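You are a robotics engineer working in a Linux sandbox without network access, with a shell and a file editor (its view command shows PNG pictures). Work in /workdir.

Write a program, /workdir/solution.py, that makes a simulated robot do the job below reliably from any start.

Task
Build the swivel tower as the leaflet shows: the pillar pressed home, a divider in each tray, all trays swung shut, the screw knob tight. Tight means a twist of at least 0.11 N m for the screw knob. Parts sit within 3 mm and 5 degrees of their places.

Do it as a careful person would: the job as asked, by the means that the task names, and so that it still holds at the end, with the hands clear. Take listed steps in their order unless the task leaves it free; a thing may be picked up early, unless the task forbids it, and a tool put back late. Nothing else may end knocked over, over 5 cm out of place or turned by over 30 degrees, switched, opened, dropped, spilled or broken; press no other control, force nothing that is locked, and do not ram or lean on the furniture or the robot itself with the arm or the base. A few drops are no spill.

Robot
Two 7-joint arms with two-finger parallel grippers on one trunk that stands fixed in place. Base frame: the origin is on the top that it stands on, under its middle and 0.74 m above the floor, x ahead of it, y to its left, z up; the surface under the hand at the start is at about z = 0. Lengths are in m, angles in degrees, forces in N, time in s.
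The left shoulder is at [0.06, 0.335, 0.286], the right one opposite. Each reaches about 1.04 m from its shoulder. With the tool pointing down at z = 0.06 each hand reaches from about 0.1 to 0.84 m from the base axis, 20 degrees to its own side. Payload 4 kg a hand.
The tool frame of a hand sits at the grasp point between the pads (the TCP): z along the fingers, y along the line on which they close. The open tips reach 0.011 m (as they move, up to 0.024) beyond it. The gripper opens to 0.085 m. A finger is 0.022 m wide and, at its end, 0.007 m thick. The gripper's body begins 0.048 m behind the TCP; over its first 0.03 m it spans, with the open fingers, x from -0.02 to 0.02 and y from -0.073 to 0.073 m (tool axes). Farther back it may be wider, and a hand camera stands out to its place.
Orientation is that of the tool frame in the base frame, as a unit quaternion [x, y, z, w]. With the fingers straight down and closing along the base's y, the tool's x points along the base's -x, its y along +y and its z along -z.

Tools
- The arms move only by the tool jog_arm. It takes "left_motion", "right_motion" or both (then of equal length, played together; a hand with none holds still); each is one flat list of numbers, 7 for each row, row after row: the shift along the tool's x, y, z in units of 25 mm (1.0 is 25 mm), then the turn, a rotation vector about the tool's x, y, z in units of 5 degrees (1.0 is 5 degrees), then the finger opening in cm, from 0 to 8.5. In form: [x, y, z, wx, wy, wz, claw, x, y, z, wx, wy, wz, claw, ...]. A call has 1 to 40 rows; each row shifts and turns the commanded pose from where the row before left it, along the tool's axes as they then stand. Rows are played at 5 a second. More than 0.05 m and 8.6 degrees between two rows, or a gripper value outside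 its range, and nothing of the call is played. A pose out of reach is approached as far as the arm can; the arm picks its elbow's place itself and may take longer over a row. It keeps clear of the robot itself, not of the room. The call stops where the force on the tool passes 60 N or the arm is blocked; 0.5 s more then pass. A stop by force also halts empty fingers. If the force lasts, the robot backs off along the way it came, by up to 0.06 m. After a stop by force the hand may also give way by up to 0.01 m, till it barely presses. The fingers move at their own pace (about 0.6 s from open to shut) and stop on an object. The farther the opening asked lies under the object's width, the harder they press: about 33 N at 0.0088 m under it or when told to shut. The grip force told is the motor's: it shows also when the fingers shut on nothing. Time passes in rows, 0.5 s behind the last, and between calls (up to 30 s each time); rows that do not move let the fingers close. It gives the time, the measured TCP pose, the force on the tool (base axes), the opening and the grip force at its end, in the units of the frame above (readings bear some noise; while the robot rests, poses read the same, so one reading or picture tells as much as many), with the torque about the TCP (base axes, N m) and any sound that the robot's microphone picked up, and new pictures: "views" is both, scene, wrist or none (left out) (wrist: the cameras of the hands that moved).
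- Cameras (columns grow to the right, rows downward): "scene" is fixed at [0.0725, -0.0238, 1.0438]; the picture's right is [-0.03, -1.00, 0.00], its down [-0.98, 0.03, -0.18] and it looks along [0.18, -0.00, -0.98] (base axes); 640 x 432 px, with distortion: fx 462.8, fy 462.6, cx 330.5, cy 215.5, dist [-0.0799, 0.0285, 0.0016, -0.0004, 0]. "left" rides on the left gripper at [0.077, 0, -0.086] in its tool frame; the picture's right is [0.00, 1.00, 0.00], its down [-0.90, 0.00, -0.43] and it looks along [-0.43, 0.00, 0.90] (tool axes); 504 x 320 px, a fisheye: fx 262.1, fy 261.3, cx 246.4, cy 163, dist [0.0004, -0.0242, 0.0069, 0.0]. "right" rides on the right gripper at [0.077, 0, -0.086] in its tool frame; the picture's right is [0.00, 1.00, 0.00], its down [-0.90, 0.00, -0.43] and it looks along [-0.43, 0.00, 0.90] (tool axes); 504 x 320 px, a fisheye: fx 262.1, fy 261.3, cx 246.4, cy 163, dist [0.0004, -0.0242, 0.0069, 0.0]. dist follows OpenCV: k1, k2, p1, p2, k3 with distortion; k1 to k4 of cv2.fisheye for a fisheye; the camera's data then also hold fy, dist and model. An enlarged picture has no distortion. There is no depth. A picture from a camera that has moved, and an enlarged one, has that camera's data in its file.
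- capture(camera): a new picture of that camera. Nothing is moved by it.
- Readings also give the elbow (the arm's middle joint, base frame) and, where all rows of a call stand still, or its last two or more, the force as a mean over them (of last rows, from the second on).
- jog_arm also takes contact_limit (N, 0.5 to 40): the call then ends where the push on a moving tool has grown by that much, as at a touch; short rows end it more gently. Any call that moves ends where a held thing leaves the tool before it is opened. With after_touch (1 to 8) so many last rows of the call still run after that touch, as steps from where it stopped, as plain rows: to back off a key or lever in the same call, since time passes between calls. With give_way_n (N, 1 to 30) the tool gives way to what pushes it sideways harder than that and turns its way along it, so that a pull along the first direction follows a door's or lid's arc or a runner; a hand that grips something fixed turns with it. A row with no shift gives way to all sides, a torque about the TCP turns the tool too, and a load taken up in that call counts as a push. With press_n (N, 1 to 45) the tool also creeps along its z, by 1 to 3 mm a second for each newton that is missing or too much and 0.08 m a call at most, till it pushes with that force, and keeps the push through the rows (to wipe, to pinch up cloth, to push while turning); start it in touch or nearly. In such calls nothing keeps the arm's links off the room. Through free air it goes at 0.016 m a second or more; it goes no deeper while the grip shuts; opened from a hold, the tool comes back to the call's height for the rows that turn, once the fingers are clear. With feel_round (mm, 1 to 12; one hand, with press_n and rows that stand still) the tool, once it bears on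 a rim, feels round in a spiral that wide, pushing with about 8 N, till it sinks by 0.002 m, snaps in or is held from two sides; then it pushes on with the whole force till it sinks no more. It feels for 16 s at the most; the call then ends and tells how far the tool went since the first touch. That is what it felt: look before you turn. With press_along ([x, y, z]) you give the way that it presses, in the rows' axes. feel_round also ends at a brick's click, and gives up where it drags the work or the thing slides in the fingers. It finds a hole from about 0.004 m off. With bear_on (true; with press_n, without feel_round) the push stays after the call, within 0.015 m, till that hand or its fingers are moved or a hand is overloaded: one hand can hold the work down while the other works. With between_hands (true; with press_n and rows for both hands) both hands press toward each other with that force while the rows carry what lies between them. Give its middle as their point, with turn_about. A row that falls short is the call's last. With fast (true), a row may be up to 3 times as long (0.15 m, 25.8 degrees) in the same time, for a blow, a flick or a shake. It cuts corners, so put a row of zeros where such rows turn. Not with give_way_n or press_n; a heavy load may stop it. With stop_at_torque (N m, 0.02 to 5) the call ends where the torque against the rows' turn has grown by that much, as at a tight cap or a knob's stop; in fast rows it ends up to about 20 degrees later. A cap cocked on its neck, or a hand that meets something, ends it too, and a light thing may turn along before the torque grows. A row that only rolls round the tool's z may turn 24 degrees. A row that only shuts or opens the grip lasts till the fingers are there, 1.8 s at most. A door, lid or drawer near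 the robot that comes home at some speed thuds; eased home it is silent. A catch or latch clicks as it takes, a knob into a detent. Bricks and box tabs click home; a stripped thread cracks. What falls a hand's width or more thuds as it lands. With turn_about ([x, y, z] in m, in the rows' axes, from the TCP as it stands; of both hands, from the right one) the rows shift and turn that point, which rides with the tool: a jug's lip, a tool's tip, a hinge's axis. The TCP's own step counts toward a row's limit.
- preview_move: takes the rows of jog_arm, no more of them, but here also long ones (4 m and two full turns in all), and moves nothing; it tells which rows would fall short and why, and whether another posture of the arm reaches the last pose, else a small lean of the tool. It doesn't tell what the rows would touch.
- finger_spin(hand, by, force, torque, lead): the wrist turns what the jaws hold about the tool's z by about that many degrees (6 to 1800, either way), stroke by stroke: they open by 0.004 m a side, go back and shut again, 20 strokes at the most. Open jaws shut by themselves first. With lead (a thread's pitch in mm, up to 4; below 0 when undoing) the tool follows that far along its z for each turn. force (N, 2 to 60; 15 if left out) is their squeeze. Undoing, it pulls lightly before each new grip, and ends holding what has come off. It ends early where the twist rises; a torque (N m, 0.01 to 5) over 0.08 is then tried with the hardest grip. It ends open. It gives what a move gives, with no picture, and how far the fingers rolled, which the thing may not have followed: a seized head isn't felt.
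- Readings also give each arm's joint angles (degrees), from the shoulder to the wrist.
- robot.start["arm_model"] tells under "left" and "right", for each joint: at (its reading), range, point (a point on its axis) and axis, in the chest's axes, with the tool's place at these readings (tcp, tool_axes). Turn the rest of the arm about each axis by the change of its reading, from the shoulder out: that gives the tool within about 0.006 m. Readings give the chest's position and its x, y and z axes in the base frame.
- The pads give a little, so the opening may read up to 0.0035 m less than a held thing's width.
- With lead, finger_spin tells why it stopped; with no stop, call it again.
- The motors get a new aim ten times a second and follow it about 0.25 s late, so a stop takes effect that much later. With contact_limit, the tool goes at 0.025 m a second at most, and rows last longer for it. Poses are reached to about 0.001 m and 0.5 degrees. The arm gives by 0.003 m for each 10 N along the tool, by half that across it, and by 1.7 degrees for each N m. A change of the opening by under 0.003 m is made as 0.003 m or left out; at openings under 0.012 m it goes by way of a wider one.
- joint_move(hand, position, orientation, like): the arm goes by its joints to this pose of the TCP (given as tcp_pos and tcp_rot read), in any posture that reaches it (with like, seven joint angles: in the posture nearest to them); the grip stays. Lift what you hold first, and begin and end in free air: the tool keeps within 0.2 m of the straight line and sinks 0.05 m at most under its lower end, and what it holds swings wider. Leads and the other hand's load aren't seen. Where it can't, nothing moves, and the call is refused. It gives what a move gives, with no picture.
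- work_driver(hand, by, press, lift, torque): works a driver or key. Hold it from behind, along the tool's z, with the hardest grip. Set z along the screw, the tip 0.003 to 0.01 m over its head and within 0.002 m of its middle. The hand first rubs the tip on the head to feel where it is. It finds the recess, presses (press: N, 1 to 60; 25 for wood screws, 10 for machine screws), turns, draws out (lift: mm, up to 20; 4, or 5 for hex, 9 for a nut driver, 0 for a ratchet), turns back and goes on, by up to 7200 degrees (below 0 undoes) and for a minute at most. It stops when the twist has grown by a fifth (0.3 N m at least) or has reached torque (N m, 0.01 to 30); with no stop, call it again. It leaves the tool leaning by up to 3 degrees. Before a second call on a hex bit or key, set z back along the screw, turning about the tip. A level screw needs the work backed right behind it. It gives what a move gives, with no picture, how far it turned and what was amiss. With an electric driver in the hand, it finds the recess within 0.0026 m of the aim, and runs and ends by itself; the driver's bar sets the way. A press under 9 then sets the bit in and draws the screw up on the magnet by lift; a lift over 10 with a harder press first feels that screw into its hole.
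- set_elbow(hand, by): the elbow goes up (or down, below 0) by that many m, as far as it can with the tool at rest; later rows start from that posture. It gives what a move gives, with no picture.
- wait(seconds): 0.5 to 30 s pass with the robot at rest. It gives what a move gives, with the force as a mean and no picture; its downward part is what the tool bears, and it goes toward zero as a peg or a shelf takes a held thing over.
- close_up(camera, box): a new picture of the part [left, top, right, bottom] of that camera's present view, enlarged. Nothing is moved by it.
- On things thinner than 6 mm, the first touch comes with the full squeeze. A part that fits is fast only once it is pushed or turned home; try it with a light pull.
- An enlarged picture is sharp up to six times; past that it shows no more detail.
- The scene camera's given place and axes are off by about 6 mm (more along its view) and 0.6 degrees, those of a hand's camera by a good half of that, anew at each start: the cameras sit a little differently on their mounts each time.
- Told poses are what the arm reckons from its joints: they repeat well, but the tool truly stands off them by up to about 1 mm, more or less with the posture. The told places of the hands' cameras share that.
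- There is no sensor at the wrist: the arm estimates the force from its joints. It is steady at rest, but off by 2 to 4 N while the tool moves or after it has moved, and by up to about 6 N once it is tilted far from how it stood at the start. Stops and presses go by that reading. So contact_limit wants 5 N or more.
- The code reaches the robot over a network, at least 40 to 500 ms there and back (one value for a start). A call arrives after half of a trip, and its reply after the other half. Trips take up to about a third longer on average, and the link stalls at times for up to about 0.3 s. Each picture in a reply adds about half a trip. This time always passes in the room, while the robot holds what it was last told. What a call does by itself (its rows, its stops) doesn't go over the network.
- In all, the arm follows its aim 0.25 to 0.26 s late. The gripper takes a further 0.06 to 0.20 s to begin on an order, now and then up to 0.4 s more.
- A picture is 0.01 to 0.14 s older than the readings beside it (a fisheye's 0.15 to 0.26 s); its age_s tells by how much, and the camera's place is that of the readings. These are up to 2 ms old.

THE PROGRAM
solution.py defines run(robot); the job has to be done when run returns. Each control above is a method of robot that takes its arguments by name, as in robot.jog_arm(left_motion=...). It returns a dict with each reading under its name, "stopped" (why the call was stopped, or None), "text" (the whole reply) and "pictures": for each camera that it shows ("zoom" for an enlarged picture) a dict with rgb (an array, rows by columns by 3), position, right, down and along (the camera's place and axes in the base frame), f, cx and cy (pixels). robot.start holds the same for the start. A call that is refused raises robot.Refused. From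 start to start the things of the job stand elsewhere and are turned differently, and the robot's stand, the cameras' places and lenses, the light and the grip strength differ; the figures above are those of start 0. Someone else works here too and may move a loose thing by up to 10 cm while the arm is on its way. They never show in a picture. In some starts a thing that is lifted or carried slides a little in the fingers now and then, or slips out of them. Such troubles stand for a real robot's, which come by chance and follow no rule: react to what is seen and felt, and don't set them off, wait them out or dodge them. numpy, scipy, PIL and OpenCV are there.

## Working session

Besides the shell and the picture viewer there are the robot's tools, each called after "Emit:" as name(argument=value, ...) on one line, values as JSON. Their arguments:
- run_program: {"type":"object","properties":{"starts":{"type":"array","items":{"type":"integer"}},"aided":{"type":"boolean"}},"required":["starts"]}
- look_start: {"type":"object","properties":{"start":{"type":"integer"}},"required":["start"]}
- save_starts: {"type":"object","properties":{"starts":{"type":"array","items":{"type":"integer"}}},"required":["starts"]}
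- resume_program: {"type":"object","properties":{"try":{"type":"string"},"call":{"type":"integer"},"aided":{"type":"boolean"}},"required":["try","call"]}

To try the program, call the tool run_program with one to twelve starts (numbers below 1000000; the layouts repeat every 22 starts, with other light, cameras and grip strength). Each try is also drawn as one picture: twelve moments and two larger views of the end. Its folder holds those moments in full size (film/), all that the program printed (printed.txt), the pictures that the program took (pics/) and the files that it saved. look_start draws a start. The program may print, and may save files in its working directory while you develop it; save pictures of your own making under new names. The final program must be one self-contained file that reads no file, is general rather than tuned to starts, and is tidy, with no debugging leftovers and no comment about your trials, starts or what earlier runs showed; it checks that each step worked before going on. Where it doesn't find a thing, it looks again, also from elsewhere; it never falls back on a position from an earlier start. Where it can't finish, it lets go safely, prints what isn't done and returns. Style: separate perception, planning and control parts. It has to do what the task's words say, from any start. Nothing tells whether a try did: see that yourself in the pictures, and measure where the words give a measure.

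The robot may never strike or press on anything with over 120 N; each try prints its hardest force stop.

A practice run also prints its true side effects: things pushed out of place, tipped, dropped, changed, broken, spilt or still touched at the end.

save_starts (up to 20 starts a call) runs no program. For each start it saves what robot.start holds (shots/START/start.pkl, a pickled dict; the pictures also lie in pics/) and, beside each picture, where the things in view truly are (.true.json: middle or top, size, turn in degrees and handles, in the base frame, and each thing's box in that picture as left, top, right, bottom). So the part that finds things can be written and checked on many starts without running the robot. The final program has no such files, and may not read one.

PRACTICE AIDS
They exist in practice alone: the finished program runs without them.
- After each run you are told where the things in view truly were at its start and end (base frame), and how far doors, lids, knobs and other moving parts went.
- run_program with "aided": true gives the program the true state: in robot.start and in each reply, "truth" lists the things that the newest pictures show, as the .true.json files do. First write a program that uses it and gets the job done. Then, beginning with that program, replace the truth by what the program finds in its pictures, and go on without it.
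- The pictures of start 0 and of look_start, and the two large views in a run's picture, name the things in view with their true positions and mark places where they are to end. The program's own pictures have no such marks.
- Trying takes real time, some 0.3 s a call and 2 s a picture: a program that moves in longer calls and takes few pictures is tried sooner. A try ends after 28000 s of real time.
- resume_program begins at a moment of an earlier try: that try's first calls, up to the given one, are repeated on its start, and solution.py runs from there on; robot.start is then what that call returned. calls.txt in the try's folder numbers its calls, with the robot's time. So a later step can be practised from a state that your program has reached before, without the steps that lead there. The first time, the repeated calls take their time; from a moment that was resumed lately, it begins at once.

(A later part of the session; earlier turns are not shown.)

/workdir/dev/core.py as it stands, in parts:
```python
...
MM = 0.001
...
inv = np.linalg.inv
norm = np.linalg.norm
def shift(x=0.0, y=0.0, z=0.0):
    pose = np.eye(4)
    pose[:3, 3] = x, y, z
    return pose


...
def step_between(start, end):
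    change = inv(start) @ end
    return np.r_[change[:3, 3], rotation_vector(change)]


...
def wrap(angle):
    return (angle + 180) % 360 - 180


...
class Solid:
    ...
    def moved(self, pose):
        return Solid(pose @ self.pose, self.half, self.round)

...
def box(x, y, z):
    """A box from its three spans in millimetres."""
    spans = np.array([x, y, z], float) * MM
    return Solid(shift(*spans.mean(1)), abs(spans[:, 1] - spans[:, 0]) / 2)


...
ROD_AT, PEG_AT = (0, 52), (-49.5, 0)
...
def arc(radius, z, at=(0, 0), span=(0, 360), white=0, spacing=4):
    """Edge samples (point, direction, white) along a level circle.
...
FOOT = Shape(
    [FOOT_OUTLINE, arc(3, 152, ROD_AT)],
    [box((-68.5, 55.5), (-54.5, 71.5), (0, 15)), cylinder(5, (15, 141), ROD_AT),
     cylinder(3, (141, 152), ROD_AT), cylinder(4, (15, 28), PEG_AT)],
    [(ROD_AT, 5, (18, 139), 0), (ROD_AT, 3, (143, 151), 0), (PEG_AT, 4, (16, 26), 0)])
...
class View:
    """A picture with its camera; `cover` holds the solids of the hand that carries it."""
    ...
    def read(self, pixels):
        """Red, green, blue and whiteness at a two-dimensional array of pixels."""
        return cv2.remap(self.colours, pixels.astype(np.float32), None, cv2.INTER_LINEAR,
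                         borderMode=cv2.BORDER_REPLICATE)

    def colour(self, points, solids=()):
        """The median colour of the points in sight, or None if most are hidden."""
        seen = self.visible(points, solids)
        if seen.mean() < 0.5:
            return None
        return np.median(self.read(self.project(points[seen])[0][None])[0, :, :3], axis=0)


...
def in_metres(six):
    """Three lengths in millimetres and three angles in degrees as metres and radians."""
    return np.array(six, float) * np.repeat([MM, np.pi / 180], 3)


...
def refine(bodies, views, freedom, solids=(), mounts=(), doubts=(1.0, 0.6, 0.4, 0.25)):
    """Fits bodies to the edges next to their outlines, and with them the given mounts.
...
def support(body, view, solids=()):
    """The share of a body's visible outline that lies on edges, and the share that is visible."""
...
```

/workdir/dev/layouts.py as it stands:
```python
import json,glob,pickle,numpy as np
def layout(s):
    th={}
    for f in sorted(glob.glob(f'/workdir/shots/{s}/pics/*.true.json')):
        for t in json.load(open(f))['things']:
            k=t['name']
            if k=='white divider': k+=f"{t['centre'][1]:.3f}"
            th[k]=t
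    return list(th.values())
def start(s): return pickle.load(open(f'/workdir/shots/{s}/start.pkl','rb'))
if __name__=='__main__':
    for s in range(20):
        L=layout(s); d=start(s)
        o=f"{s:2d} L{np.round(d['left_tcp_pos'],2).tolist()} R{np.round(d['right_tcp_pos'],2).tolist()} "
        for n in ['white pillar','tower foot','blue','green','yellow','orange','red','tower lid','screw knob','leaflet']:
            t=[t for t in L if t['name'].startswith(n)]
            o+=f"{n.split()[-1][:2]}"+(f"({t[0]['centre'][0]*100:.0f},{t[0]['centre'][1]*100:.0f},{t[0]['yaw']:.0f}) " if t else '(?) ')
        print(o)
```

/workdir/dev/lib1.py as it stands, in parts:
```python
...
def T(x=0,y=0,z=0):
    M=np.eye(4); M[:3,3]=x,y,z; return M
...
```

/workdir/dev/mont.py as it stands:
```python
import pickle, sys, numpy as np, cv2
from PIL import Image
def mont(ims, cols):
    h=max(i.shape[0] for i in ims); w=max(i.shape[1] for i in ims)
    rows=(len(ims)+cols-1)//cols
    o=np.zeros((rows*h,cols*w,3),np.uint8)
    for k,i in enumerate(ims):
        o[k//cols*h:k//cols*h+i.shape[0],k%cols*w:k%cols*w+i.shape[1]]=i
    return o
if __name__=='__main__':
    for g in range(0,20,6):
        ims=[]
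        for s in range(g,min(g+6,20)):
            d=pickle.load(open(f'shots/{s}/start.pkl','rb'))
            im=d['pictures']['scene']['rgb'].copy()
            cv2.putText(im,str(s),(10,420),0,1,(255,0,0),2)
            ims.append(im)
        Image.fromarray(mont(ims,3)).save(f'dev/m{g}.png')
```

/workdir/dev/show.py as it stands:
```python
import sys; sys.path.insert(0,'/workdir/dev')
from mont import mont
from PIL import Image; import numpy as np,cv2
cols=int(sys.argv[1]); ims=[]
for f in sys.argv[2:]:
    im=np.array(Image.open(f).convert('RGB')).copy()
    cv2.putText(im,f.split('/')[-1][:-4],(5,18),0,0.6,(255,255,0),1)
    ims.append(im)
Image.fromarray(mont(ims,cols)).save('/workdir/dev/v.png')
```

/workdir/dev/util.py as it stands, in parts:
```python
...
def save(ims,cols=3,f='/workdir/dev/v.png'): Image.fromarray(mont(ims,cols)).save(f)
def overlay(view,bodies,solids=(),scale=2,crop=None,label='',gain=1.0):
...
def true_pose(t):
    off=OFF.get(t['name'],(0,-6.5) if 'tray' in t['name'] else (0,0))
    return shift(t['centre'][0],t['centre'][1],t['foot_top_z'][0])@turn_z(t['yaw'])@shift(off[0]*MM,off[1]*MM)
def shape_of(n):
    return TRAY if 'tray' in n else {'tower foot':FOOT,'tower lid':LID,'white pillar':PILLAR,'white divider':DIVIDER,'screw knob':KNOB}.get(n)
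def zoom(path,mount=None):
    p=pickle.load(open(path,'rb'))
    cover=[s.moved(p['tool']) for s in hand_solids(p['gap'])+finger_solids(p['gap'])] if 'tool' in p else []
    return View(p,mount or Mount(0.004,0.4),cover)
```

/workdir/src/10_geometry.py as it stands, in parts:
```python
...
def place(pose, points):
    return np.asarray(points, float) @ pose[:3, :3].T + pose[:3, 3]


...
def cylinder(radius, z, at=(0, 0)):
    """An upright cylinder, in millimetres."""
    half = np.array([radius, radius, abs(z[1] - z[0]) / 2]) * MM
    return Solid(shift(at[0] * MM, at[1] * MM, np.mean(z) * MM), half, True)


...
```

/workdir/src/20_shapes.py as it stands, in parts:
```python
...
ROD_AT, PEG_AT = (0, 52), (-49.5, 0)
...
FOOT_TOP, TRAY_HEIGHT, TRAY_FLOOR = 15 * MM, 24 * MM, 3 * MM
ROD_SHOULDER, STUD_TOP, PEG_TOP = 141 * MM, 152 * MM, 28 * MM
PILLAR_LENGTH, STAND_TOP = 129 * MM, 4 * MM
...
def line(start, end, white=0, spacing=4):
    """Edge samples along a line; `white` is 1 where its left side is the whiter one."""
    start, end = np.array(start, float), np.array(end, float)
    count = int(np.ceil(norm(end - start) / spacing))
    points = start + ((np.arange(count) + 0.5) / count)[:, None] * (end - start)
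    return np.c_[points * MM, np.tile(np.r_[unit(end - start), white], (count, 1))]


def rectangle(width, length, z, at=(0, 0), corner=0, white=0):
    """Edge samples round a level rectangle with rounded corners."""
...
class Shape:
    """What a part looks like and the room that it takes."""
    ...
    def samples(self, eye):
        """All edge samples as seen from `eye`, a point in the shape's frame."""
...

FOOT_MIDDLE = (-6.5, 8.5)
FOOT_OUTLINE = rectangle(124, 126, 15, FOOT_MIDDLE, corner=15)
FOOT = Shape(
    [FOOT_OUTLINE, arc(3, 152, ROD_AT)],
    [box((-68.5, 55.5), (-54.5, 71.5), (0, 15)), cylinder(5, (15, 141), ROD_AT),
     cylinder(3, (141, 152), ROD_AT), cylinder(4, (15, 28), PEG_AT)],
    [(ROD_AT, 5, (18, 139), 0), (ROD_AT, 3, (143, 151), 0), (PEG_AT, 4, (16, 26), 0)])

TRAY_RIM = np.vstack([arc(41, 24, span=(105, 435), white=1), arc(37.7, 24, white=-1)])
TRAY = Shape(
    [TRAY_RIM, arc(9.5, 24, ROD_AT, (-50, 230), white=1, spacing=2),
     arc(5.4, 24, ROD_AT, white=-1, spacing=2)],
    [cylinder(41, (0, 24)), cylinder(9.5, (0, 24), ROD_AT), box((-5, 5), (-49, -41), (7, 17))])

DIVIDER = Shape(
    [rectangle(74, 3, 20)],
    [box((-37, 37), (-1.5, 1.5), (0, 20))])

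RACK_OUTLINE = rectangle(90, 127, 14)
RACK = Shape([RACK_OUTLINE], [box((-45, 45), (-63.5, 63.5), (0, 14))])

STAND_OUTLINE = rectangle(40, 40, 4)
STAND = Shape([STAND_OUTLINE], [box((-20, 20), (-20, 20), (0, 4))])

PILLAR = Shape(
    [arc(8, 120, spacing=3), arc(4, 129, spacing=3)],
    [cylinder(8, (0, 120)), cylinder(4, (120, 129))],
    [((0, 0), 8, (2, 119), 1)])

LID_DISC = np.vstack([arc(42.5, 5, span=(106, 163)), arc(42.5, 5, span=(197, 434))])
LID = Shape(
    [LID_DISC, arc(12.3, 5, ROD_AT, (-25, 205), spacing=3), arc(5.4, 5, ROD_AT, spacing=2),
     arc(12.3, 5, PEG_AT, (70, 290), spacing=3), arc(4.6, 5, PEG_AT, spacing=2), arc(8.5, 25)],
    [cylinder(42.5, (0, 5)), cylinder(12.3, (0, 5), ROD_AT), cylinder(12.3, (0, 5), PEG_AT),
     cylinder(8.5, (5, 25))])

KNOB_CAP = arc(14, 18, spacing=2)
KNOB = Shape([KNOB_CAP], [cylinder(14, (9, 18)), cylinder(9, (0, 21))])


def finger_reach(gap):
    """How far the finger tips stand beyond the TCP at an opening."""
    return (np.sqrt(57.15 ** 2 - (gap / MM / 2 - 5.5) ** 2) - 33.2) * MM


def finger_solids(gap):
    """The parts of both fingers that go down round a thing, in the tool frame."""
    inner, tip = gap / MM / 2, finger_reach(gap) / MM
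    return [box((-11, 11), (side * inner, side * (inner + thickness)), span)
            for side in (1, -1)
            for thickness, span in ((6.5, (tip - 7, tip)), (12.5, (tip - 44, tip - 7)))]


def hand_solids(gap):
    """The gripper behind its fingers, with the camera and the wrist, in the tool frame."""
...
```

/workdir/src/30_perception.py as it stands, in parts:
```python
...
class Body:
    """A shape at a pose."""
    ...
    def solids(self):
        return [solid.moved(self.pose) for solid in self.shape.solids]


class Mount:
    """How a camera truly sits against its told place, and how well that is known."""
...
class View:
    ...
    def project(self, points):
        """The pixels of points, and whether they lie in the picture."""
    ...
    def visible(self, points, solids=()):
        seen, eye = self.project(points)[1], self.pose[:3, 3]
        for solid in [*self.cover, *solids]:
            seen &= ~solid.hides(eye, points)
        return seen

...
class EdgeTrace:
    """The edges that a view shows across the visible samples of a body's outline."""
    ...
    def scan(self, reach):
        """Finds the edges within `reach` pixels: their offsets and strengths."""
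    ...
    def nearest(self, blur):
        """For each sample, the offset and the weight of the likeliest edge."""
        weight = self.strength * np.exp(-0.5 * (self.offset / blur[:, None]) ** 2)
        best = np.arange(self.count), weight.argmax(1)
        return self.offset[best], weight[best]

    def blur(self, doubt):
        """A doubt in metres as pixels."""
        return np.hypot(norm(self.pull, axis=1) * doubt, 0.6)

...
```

View /workdir/dev/v.png

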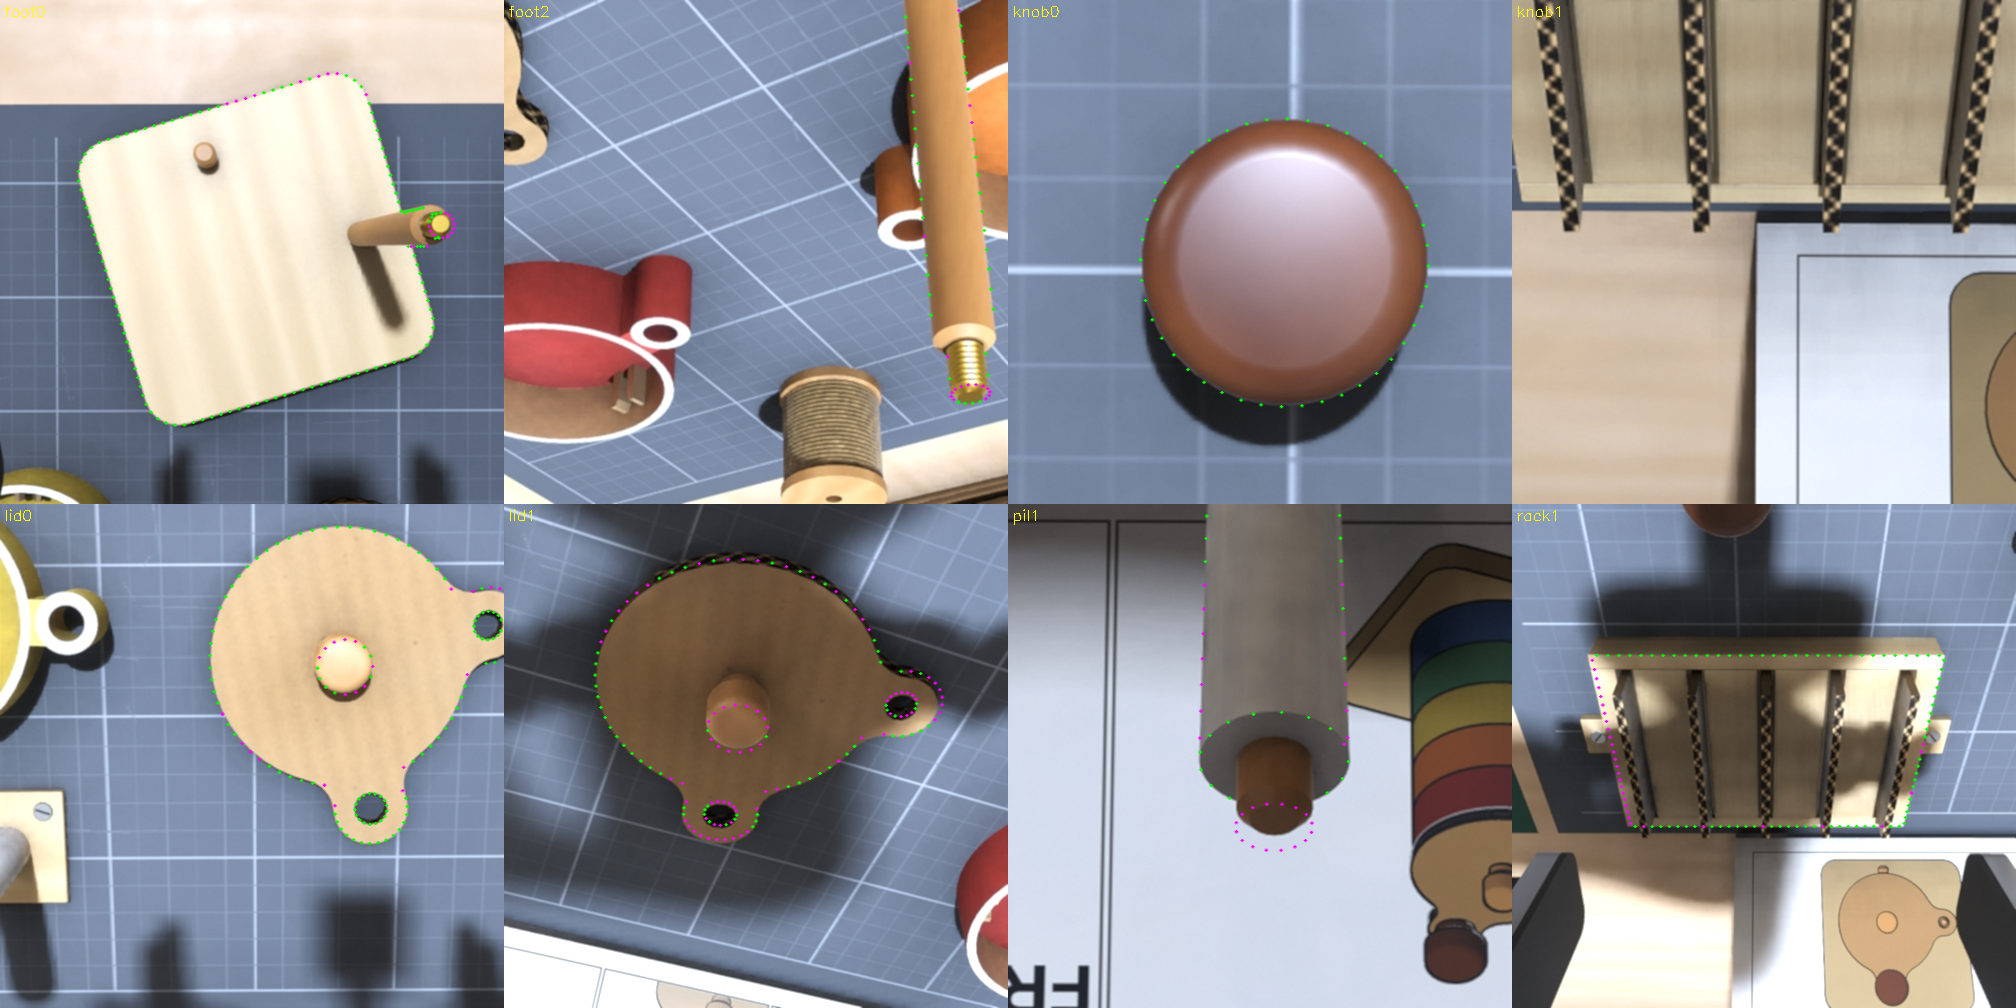

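```bash
cd /workdir/dev; cat >> util.py <<'E'
def fitdims(make,p0,items,doubts=(1.5,1,0.7,0.5,0.3,0.25,0.2,0.2),solids=(),prior=3.0):
    """items: (pose, view); make(p)->Shape with constant sample count"""
    p=np.array(p0,float)
    for d in doubts:
        A=np.eye(len(p))/prior**2; b=A@(np.array(p0)-p); ws=[]
        for pose,v in items:
            sh=make(p); t=EdgeTrace(Body(sh,pose),v,solids)
            if t.count<3: continue
            eye=place(inv(pose),v.pose[:3,3]); S=sh.samples(eye)[:,:3]
            idx=[np.argmin(norm(S-l,axis=1)) for l in t.local]
            bl=t.blur(d*MM); t.scan(2.5*bl.max()); off,w=t.nearest(bl); ws.append(w.mean())
            J=[]
            for k in range(len(p)):
                q=p.copy(); q[k]+=1e-4; S2=make(q).samples(eye)[:,:3]
                if len(S2)!=len(S): q[k]-=2e-4; S2=2*S-make(q).samples(eye)[:,:3]
                J.append((t.pull*((S2-S)[idx]@pose[:3,:3].T)).sum(1)/1e-4)
            J=np.array(J).T; w=w/t.blur(0.2*MM)**2
            A+=J.T@(J*w[:,None]); b+=J.T@(off*w)
        p+=np.linalg.solve(A,b)
    return p,np.sqrt(np.diag(inv(A))),np.array(ws)
E
cat > t4.py <<'E'
from util import *
err,P=pickle.load(open('cal003.pkl','rb')); m=Mount(0.004,0.4); m.error=err
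V={n:zoom(f'/workdir/runs/003_start0/{n}.pkl',m) for n in 'blue0 blue1 blue2 foot0 foot1 foot2 knob0 knob1 lid0 lid1 pil0 pil1 pil2 rack0 rack1 rack2'.split()}
for n in 'p_pre t2_pre k_pre p_grip d0_over'.split(): V[n]=zoom(f'/workdir/runs/007_start0/{n}.pkl',m)
V['d_pre']=zoom(f'/workdir/runs/006_start0/d_pre.pkl',m)
def it(k,*ns): return [(P[k],V[n]) for n in ns]
def show(name,r): print(name,r[0],'+-',r[1],r[2])
show('tray ro ri z so si sy sz',fitdims(lambda p:Shape([arc(p[0],p[2],span=(105,435),white=1),arc(p[1],p[2],white=-1),arc(p[3],p[6],(0,p[5]),(-50,230),white=1,spacing=2),arc(p[4],p[6],(0,p[5]),white=-1,spacing=2)],[]),[41,37.7,24,9.5,5.4,52,24],it('blue','blue0','blue1','blue2')))
show('foot w l z cx cy r',fitdims(lambda p:Shape([rectangle(p[0],p[1],p[2],(p[3],p[4]),corner=p[5])],FOOT.solids[1:]),[124,126,15,-6.5,8.5,15],it('foot','foot0','foot1')))
show('rod x y r',fitdims(lambda p:Shape([],[],[((p[0],p[1]),p[2],(18,137),0)]),[0,52,5],it('foot','foot0','foot1','foot2')))
show('stud r',fitdims(lambda p:Shape([],[],[((p[0],p[1]),p[2],(143,149),0)]),[0,52,3],it('foot','foot0','foot1','foot2')))
show('stud top x y r z',fitdims(lambda p:Shape([arc(p[2],p[3],(p[0],p[1]),spacing=0.7)],[]),[0,52,2,152],it('foot','foot0','foot1','foot2'),doubts=(0.4,0.3,0.2,0.2,0.1)))
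show('shoulder r z',fitdims(lambda p:Shape([arc(p[0],p[1],ROD_AT,spacing=1)],[FOOT.solids[2]]),[5,139],it('foot','foot0','foot1','foot2'),doubts=(0.5,0.4,0.3,0.2,0.2,0.1)))
show('peg',fitdims(lambda p:Shape([arc(p[2],p[3],(p[0],p[1]),spacing=1)],[],[((p[0],p[1]),p[4],(16,24),0)]),[-49.5,0,3,28,4],it('foot','foot0','foot1'),doubts=(0.7,0.5,0.3,0.2,0.2)))
show('lid x y R z e1 h1 e2 h2 | rod, peg',fitdims(lambda p:Shape([arc(p[2],p[3],p[:2],span=(112,157)),arc(p[2],p[3],p[:2],span=(203,428)),arc(p[4],p[3],p[:2]+p[8:10],(-5,185),spacing=2),arc(p[5],p[3],p[:2]+p[8:10],spacing=1),arc(p[6],p[3],p[:2]+p[10:],(85,275),spacing=2),arc(p[7],p[3],p[:2]+p[10:],spacing=1)],[]),[0,0,42.5,4,12,5.4,12,4.6,0,52,-49.5,0],it('lid','lid0','lid1','p_pre','foot1')))
show('lid knob',fitdims(lambda p:Shape([arc(p[2],p[3],p[:2],spacing=1)],[]),[0,0,8.5,22],it('lid','lid0','lid1')))
show('pillar x y r z',fitdims(lambda p:Shape([arc(p[2],p[3],p[:2],spacing=1)],[cylinder(4,(121,129))],[(p[:2],p[2],(2,119),0)]),[0,0,8,121],it('pil','pil0','pil1','pil2','p_pre')))
show('pin r z',fitdims(lambda p:Shape([arc(p[2],p[3],p[:2],spacing=1)],[],[(p[:2],p[4],(122,125),0)]),[0,-0.5,2.7,129,4],it('pil','pil0','pil1','p_pre'),doubts=(0.5,0.3,0.2,0.2)))
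show('rack',fitdims(lambda p:Shape([rectangle(p[0],p[1],p[2],p[3:5])],[]),[90,130,14,0,0],it('rack','rack0','rack1','rack2')))
show('stand',fitdims(lambda p:Shape([rectangle(p[0],p[1],p[2],p[3:5])],[cylinder(8,(0,120))]),[40,40,0,0,0],it('pil','pil0','pil2','p_pre','p_grip')))
show('divs l w z',fitdims(lambda p:Shape([rectangle(p[0],p[1],p[2],(p[3],p[4]+26*k)) for k in range(-2,3)],[]),[74,3,28,0,0],it('rack','rack0','rack1','rack2','d_pre')))
ims=[overlay(V[n],[],scale=1,label=n) for n in ('d_pre','d0_over')]+[overlay(zoom(f'/workdir/runs/007_start0/{n}.pkl',m),[],scale=1,label=n) for n in ('d0_off','d1_over')]
save(ims,4)
E
python3 t4.py
```

```text
tray ro ri z so si sy sz [41.032 37.767 24.225  9.607  5.354 51.859 24.321] +- [0.023 0.023 0.046 0.039 0.044 0.064 0.099] [0.884 0.901 0.898]
foot w l z cx cy r [123.836 125.892  14.589  -6.395   8.612  14.387] +- [0.082 0.085 0.091 0.041 0.042 0.239] [0.854 0.863]
rod x y r [-0.536 51.261  4.976] +- [0.115 0.16  0.035] [0.693 0.642 0.666]
stud r [-0.492 51.184  2.922] +- [0.171 0.309 0.085] [0.911 0.581 0.746]
stud top x y r z [ -0.385  51.845   2.035 151.826] +- [0.081 0.094 0.055 0.147] [0.935 0.372 0.102]
shoulder r z [  4.845 139.382] +- [0.074 0.398] [0.353 0.081 0.075]
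peg [-49.541  -0.307   3.182  29.285   4.49 ] +- [0.104 0.101 0.076 0.291 0.253] [0.752 0.332]
lid x y R z e1 h1 e2 h2 | rod, peg [  0.052  -0.529  41.949   6.943  12.499   5.364  10.962   4.591   0.186  51.846 -49.116   0.178] +- [0.042 0.052 0.032 0.068 0.053 0.036 0.072 0.041 0.057 0.066 0.07  0.065] [0.863 0.821 0.396 0.638]
lid knob [ 0.209 -0.649  8.651 23.857] +- [0.054 0.078 0.041 0.171] [0.644 0.454]
pillar x y r z [ -0.027  -0.609   8.073 120.514] +- [0.025 0.073 0.021 0.076] [0.571 0.738 0.662 0.434]
pin r z [ -0.038  -0.649   2.598 128.526   3.99 ] +- [0.086 0.22  0.097 0.166 0.121] [0.491 0.466 0.289]
rack [ 90.289 128.254  14.144  -0.022  -0.034] +- [0.061 0.116 0.083 0.036 0.052] [0.82  0.513 0.672]
stand [40.749 39.672  0.243 -0.344 -1.392] +- [0.091 0.09  0.148 0.047 0.088] [0.699 0.659 0.429 0.587]
divs l w z [73.782  3.268 28.609 -0.187  0.327] +- [0.158 0.043 0.075 0.078 0.021] [0.359 0.15  0.332 0.519]
```

View /workdir/dev/v.png

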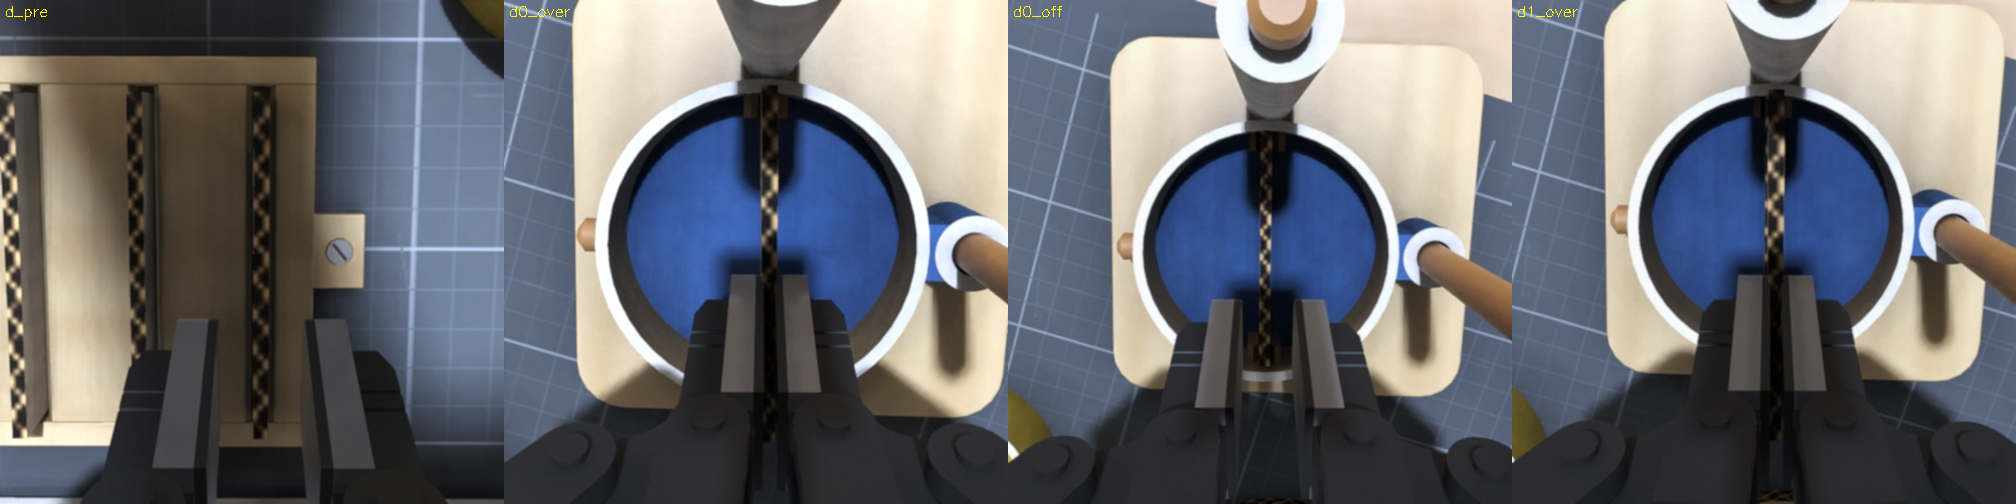

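```bash
cd /workdir; python3 - <<'E'
import re
p='src/20_shapes.py'; s=open(p).read()
a=s.index('FOOT_MIDDLE ='); b=s.index('def finger_reach')
s=s[:a]+'''FOOT_MIDDLE = (-6.5, 8.5)
FOOT_OUTLINE = rectangle(124, 126, 15, FOOT_MIDDLE, corner=14.5)
FOOT = Shape(
    [FOOT_OUTLINE, arc(2, 152, ROD_AT, spacing=1.5), arc(3.2, 29, PEG_AT, spacing=2)],
    [box((-68.5, 55.5), (-54.5, 71.5), (0, 15)), cylinder(5, (15, 140), ROD_AT),
     cylinder(3, (140, 151), ROD_AT), cylinder(4, (15, 28), PEG_AT)],
    [(ROD_AT, 5, (18, 137), 0), (ROD_AT, 3, (142, 150), 0), (PEG_AT, 4.3, (16, 26), 0)])

TRAY_RIM = np.vstack([arc(41, 24, span=(105, 435), white=1), arc(37.8, 24, white=-1)])
TRAY = Shape(
    [TRAY_RIM, arc(9.55, 24, ROD_AT, (-50, 230), white=1, spacing=2),
     arc(5.4, 24, ROD_AT, white=-1, spacing=2)],
    [cylinder(41, (0, 24)), cylinder(9.5, (0, 24), ROD_AT), box((-5, 5), (-49, -41), (7, 17))])

DIVIDER = Shape([rectangle(74, 3.2, 20)], [box((-37, 37), (-1.5, 1.5), (0, 20))])

RACK_OUTLINE = rectangle(90, 128, 14)
RACK = Shape([RACK_OUTLINE], [box((-45, 45), (-64, 64), (0, 14))])

STAND_OUTLINE = rectangle(40, 40, 4)
STAND = Shape([STAND_OUTLINE], [box((-20, 20), (-20, 20), (0, 4))])

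PILLAR = Shape(
    [arc(8, 120.5, spacing=2), arc(2.6, 129, spacing=2)],
    [cylinder(8, (0, 120.5)), cylinder(4, (120.5, 128))],
    [((0, 0), 8, (2, 119), 0), ((0, 0), 4, (121, 126), 0)])

LID_DISC = np.vstack([arc(42, 7, span=(112, 157)), arc(42, 7, span=(203, 428))])
LID = Shape(
    [LID_DISC, arc(12.5, 7, ROD_AT, (-5, 185), spacing=2), arc(5.4, 7, ROD_AT, spacing=2),
     arc(11, 7, PEG_AT, (85, 275), spacing=2), arc(4.6, 7, PEG_AT, spacing=2), arc(8.6, 24)],
    [cylinder(42, (0, 7)), cylinder(12.5, (3, 7), ROD_AT), cylinder(11, (3, 7), PEG_AT),
     cylinder(8.5, (7, 24))])

KNOB_CAP = arc(14, 16, spacing=2)
KNOB = Shape([KNOB_CAP], [cylinder(14, (9, 16)), cylinder(9, (0, 21))])


'''+s[b:]
s=s.replace('141 * MM, 152 * MM, 28 * MM','140 * MM, 152 * MM, 29 * MM')
open(p,'w').write(s)
E
cat > dev/t5.py <<'E'
from util import *
from layouts import layout
import colorsys
def tool(r,h):
    P=shift(*r[h+'_tcp_pos']); P[:3,:3]=Rotation.from_quat(r[h+'_tcp_rot']).as_matrix(); return P
def survey_views(s,run='008',scene=False):
    log=pickle.load(open(f'/workdir/runs/{run}_start{s}/log.pkl','rb'))
    M={'left':Mount(0.0035,0.35),'right':Mount(0.0035,0.35)}; V=[]
    for r in log:
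        for h in M:
            if h in r.get('pictures',{}):
                g=r[h+'_finger_gap']; V.append(View(r['pictures'][h],M[h],[x.moved(tool(r,h)) for x in hand_solids(g)+finger_solids(g)]))
    return V,M
if __name__=='__main__':
  for s in range(1,11):
    V,M=survey_views(s); L=layout(s)
    B={t['name']:Body(shape_of(t['name']),true_pose(t)) for t in L if shape_of(t['name']) and 'divider' not in t['name']}
    P0={k:b.pose for k,b in B.items()}
    use=[b for k,b in B.items() if 'tray' in k or 'foot' in k or 'lid' in k]
    t0=time.time(); refine(use,V,(3,3,0,0,0,3),mounts=list(M.values()),doubts=(3,2,1.2,0.7,0.4,0.3)); t1=time.time()
    E=np.array([step_between(P0[k],b.pose)/in_metres([1]*6) for k,b in B.items() if any(b is u for u in use)])
    print(s,f'{t1-t0:.1f}s',*[step_between(np.eye(4),m.error)/in_metres([1]*6) for m in M.values()],'rms',np.sqrt((E**2).mean(0))[[0,1,5]])
    ring=arc(20,3)[:,:3]
    o=''
    for k,b in B.items():
        if 'tray' in k: pts=ring
        elif 'knob' in k: pts=arc(8,20,spacing=2)[:,:3]
        elif 'lid' in k: pts=arc(26,7)[:,:3]
        elif 'foot' in k: pts=arc(30,15)[:,:3]
        else: pts=line((0,0,20),(0,0,110))[:,:3]
        cs=[v.colour(place(b.pose,pts)) for v in V]; cs=np.array([colorsys.rgb_to_hsv(*(c/255)) for c in cs if c is not None])*[360,100,100]
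        h=wrap(cs[:,0]-90)+90; sp=[support(b,v) for v in V]; sp=[a for a,c in sp if c>0.6]
        o+=f"{k.split()[0 if 'tray' in k else 1][:3]} h{h.min():.0f}-{h.max():.0f} s{cs[:,1].min():.0f}-{cs[:,1].max():.0f} v{cs[:,2].min():.0f}-{cs[:,2].max():.0f} q{np.median(sp):.2f}| "
    print('   ',o)
E
cat src/*.py > dev/core.py; cd dev; python3 t5.py
```

```text
1 0.9s [ 4.243  3.09  -0.952 -0.141 -0.203 -0.038] [ 1.142 -1.44   2.398 -0.352  0.078 -0.052] rms [0.606 0.904 0.431]
    foo h34-39 s20-27 v83-97 q0.60| blu h219-220 s61-63 v54-60 q0.56| gre h131-136 s37-41 v41-50 q0.60| yel h46-49 s60-65 v67-74 q0.64| ora h24-25 s69-72 v64-74 q0.55| red h2-3 s63-66 v41-56 q0.59| lid h31-34 s42-45 v65-69 q0.77| pil h0-34 s2-7 v51-65 q0.40| kno h11-18 s35-49 v38-42 q0.41| 
2 1.1s [ 3.122  1.524 -2.447 -0.011 -0.166 -0.055] [-0.485  3.935  1.896 -0.149  0.235  0.412] rms [1.139 1.219 0.315]
    foo h33-60 s15-29 v85-100 q0.64| blu h219-220 s58-61 v56-73 q0.62| gre h111-130 s16-39 v44-55 q0.64| yel h45-48 s62-66 v71-93 q0.66| ora h23-24 s66-78 v32-85 q0.70| red h2-3 s65-66 v46-65 q0.73| lid h30-32 s45-47 v55-83 q0.79| pil h16-28 s7-11 v51-71 q0.36| kno h8-18 s32-60 v15-49 q0.28| 
3 1.0s [-0.986  2.178 -1.904 -0.212 -0.513 -0.009] [-2.439  1.408  2.201 -0.518  0.148  0.29 ] rms [0.858 0.727 0.266]
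    foo h34-39 s19-25 v83-100 q0.72| blu h219-220 s60-65 v57-61 q0.61| gre h136-142 s39-40 v42-47 q0.63| yel h46-49 s60-62 v64-73 q0.59| ora h23-24 s67-72 v65-75 q0.66| red h0-2 s61-65 v49-58 q0.72| lid h31-33 s40-43 v62-71 q0.74| pil h-22-40 s0-10 v49-68 q0.35| kno h18-21 s39-52 v13-34 q0.30| 
4 0.9s [-0.924  0.833 -3.325 -0.07   0.239  0.086] [-1.577  1.903  0.759  0.305 -0.057 -0.719] rms [0.35  0.911 0.537]
    foo h29-37 s17-26 v83-92 q0.60| blu h220-222 s58-63 v57-61 q0.47| gre h137-138 s30-40 v33-43 q0.41| yel h40-43 s77-84 v11-15 q0.73| ora h23-23 s67-71 v64-70 q0.51| red h1-1 s61-64 v50-53 q0.59| lid h28-32 s40-48 v34-66 q0.71| pil h3-31 s5-17 v30-47 q0.46| kno h9-19 s37-57 v11-37 q0.31| 
5 1.0s [-2.558  3.758 -7.9   -0.215 -0.289  0.355] [ 2.325 -0.935 -4.459 -0.327  0.077  0.432] rms [0.432 0.705 0.227]
    foo h28-32 s32-51 v44-93 q0.70| blu h221-222 s55-58 v38-55 q0.57| gre h109-124 s32-37 v29-43 q0.61| yel h40-43 s65-72 v57-75 q0.70| ora h20-23 s75-87 v19-77 q0.63| red h3-5 s68-73 v36-60 q0.75| lid h27-30 s49-55 v54-72 q0.77| pil h17-23 s15-22 v47-66 q0.48| kno h10-15 s26-59 v34-60 q0.54| 
6 0.9s [-0.302  0.021 -0.783  0.299 -0.193 -0.134] [ 3.496 -3.31   6.633 -0.207  0.446 -0.416] rms [0.373 0.54  0.323]
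    foo h32-39 s24-31 v88-100 q0.72| blu h219-222 s56-59 v58-65 q0.54| gre h103-128 s34-52 v8-52 q0.70| yel h43-45 s62-66 v71-87 q0.69| ora h21-26 s66-89 v14-73 q0.59| red h2-3 s64-68 v52-64 q0.68| lid h30-30 s46-47 v66-77 q0.77| pil h11-25 s6-18 v49-71 q0.54| kno h10-17 s28-53 v43-61 q0.50| 
7 0.9s [ 4.639 -2.507  4.561 -0.207 -0.194 -0.074] [-0.006 -4.023  3.387 -0.31   0.203  0.232] rms [0.81  1.916 0.458]
    foo h39-55 s10-25 v83-100 q0.57| blu h220-220 s64-66 v56-71 q0.43| gre h131-143 s27-43 v43-53 q0.39| yel h49-51 s40-62 v62-80 q0.46| ora h19-25 s59-68 v65-78 q0.42| red h0-0 s44-61 v48-59 q0.48| lid h33-34 s37-41 v62-72 q0.68| pil h40-254 s0-5 v54-65 q0.33| kno h-4-16 s18-42 v35-47 q0.32| 
8 0.9s [-0.961 -3.856 -4.4   -0.436 -0.268 -0.326] [-0.196  1.244 -2.673 -0.218  0.094  0.097] rms [0.564 0.574 0.284]
    foo h32-49 s15-26 v92-99 q0.65| blu h220-221 s60-67 v58-68 q0.70| gre h137-144 s39-41 v42-51 q0.60| yel h46-53 s58-70 v25-74 q0.82| ora h22-25 s59-71 v67-72 q0.73| red h-3-1 s54-65 v52-55 q0.75| lid h30-36 s36-43 v68-70 q0.77| pil h-4-214 s1-7 v43-67 q0.46| kno h-40-262 s3-45 v15-88 q0.44| 
9 0.9s [-2.099  2.061 -3.702 -0.144 -0.003 -0.288] [ 1.449  1.593 -5.635 -0.36   0.163 -0.05 ] rms [0.485 0.66  0.256]
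    foo h30-37 s41-49 v25-29 q0.58| blu h218-224 s52-64 v53-64 q0.52| gre h124-141 s24-45 v40-45 q0.58| yel h45-52 s43-65 v64-75 q0.73| ora h23-25 s67-70 v61-68 q0.59| red h1-1 s56-63 v44-53 q0.59| lid h30-37 s38-45 v57-63 q0.78| pil h6-183 s1-20 v30-59 q0.43| kno h-15-14 s12-36 v32-64 q0.28| 
10 0.9s [-1.398  4.389 -1.969 -0.16  -0.016 -0.427] [ 5.474  1.715 -1.948 -0.066  0.271 -0.356] rms [1.072 1.185 0.528]
    foo h39-53 s16-23 v90-100 q0.73| blu h219-219 s63-64 v64-67 q0.52| gre h138-138 s39-44 v46-55 q0.63| yel h45-51 s50-62 v60-83 q0.71| ora h24-25 s68-70 v68-79 q0.70| red h1-2 s62-63 v52-65 q0.68| lid h34-36 s40-41 v64-76 q0.76| pil h28-222 s0-17 v40-68 q0.28| kno h-4-15 s16-36 v34-48 q0.37| 
```

```bash
cd /workdir/dev; cat > t6.py <<'E'
from t5 import *
ims=[]
for s in range(1,11):
    V,M=survey_views(s); L=layout(s)
    p=np.array([t for t in L if t['name']=='screw knob'][0]['centre']); p[2]=0.015
    vs=sorted([v for v in V if v.visible(p[None])[0]],key=lambda v:norm(v.pose[:3,3]-p))[:4]
    for k in range(4):
        if k>=len(vs): ims.append(np.zeros((120,120,3),np.uint8)); continue
        u=np.linspace(-0.04,0.04,120); X=np.dstack([*np.meshgrid(u,u),np.zeros((120,120))])+p
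        ims.append(vs[k].read(vs[k].project(X)[0])[...,:3].astype(np.uint8))
save(ims,12)
E
python3 t6.py; python3 show.py 2 ../runs/002_start0/*.png 2>/dev/null; cp v.png v1.png; python3 t6.py; ls ../runs/002_start0
```

```text
calls.txt
film
film.png
leaf.pkl
leaf.png
leaf00.pkl
leaf00.png
leaf01.pkl
leaf01.png
leaf02.pkl
leaf02.png
leaf10.pkl
leaf10.png
leaf11.pkl
leaf11.png
leaf12.pkl
leaf12.png
leaf20.pkl
leaf20.png
leaf21.pkl
leaf21.png
leaf22.pkl
leaf22.png
pics
printed.txt
solution.py
```

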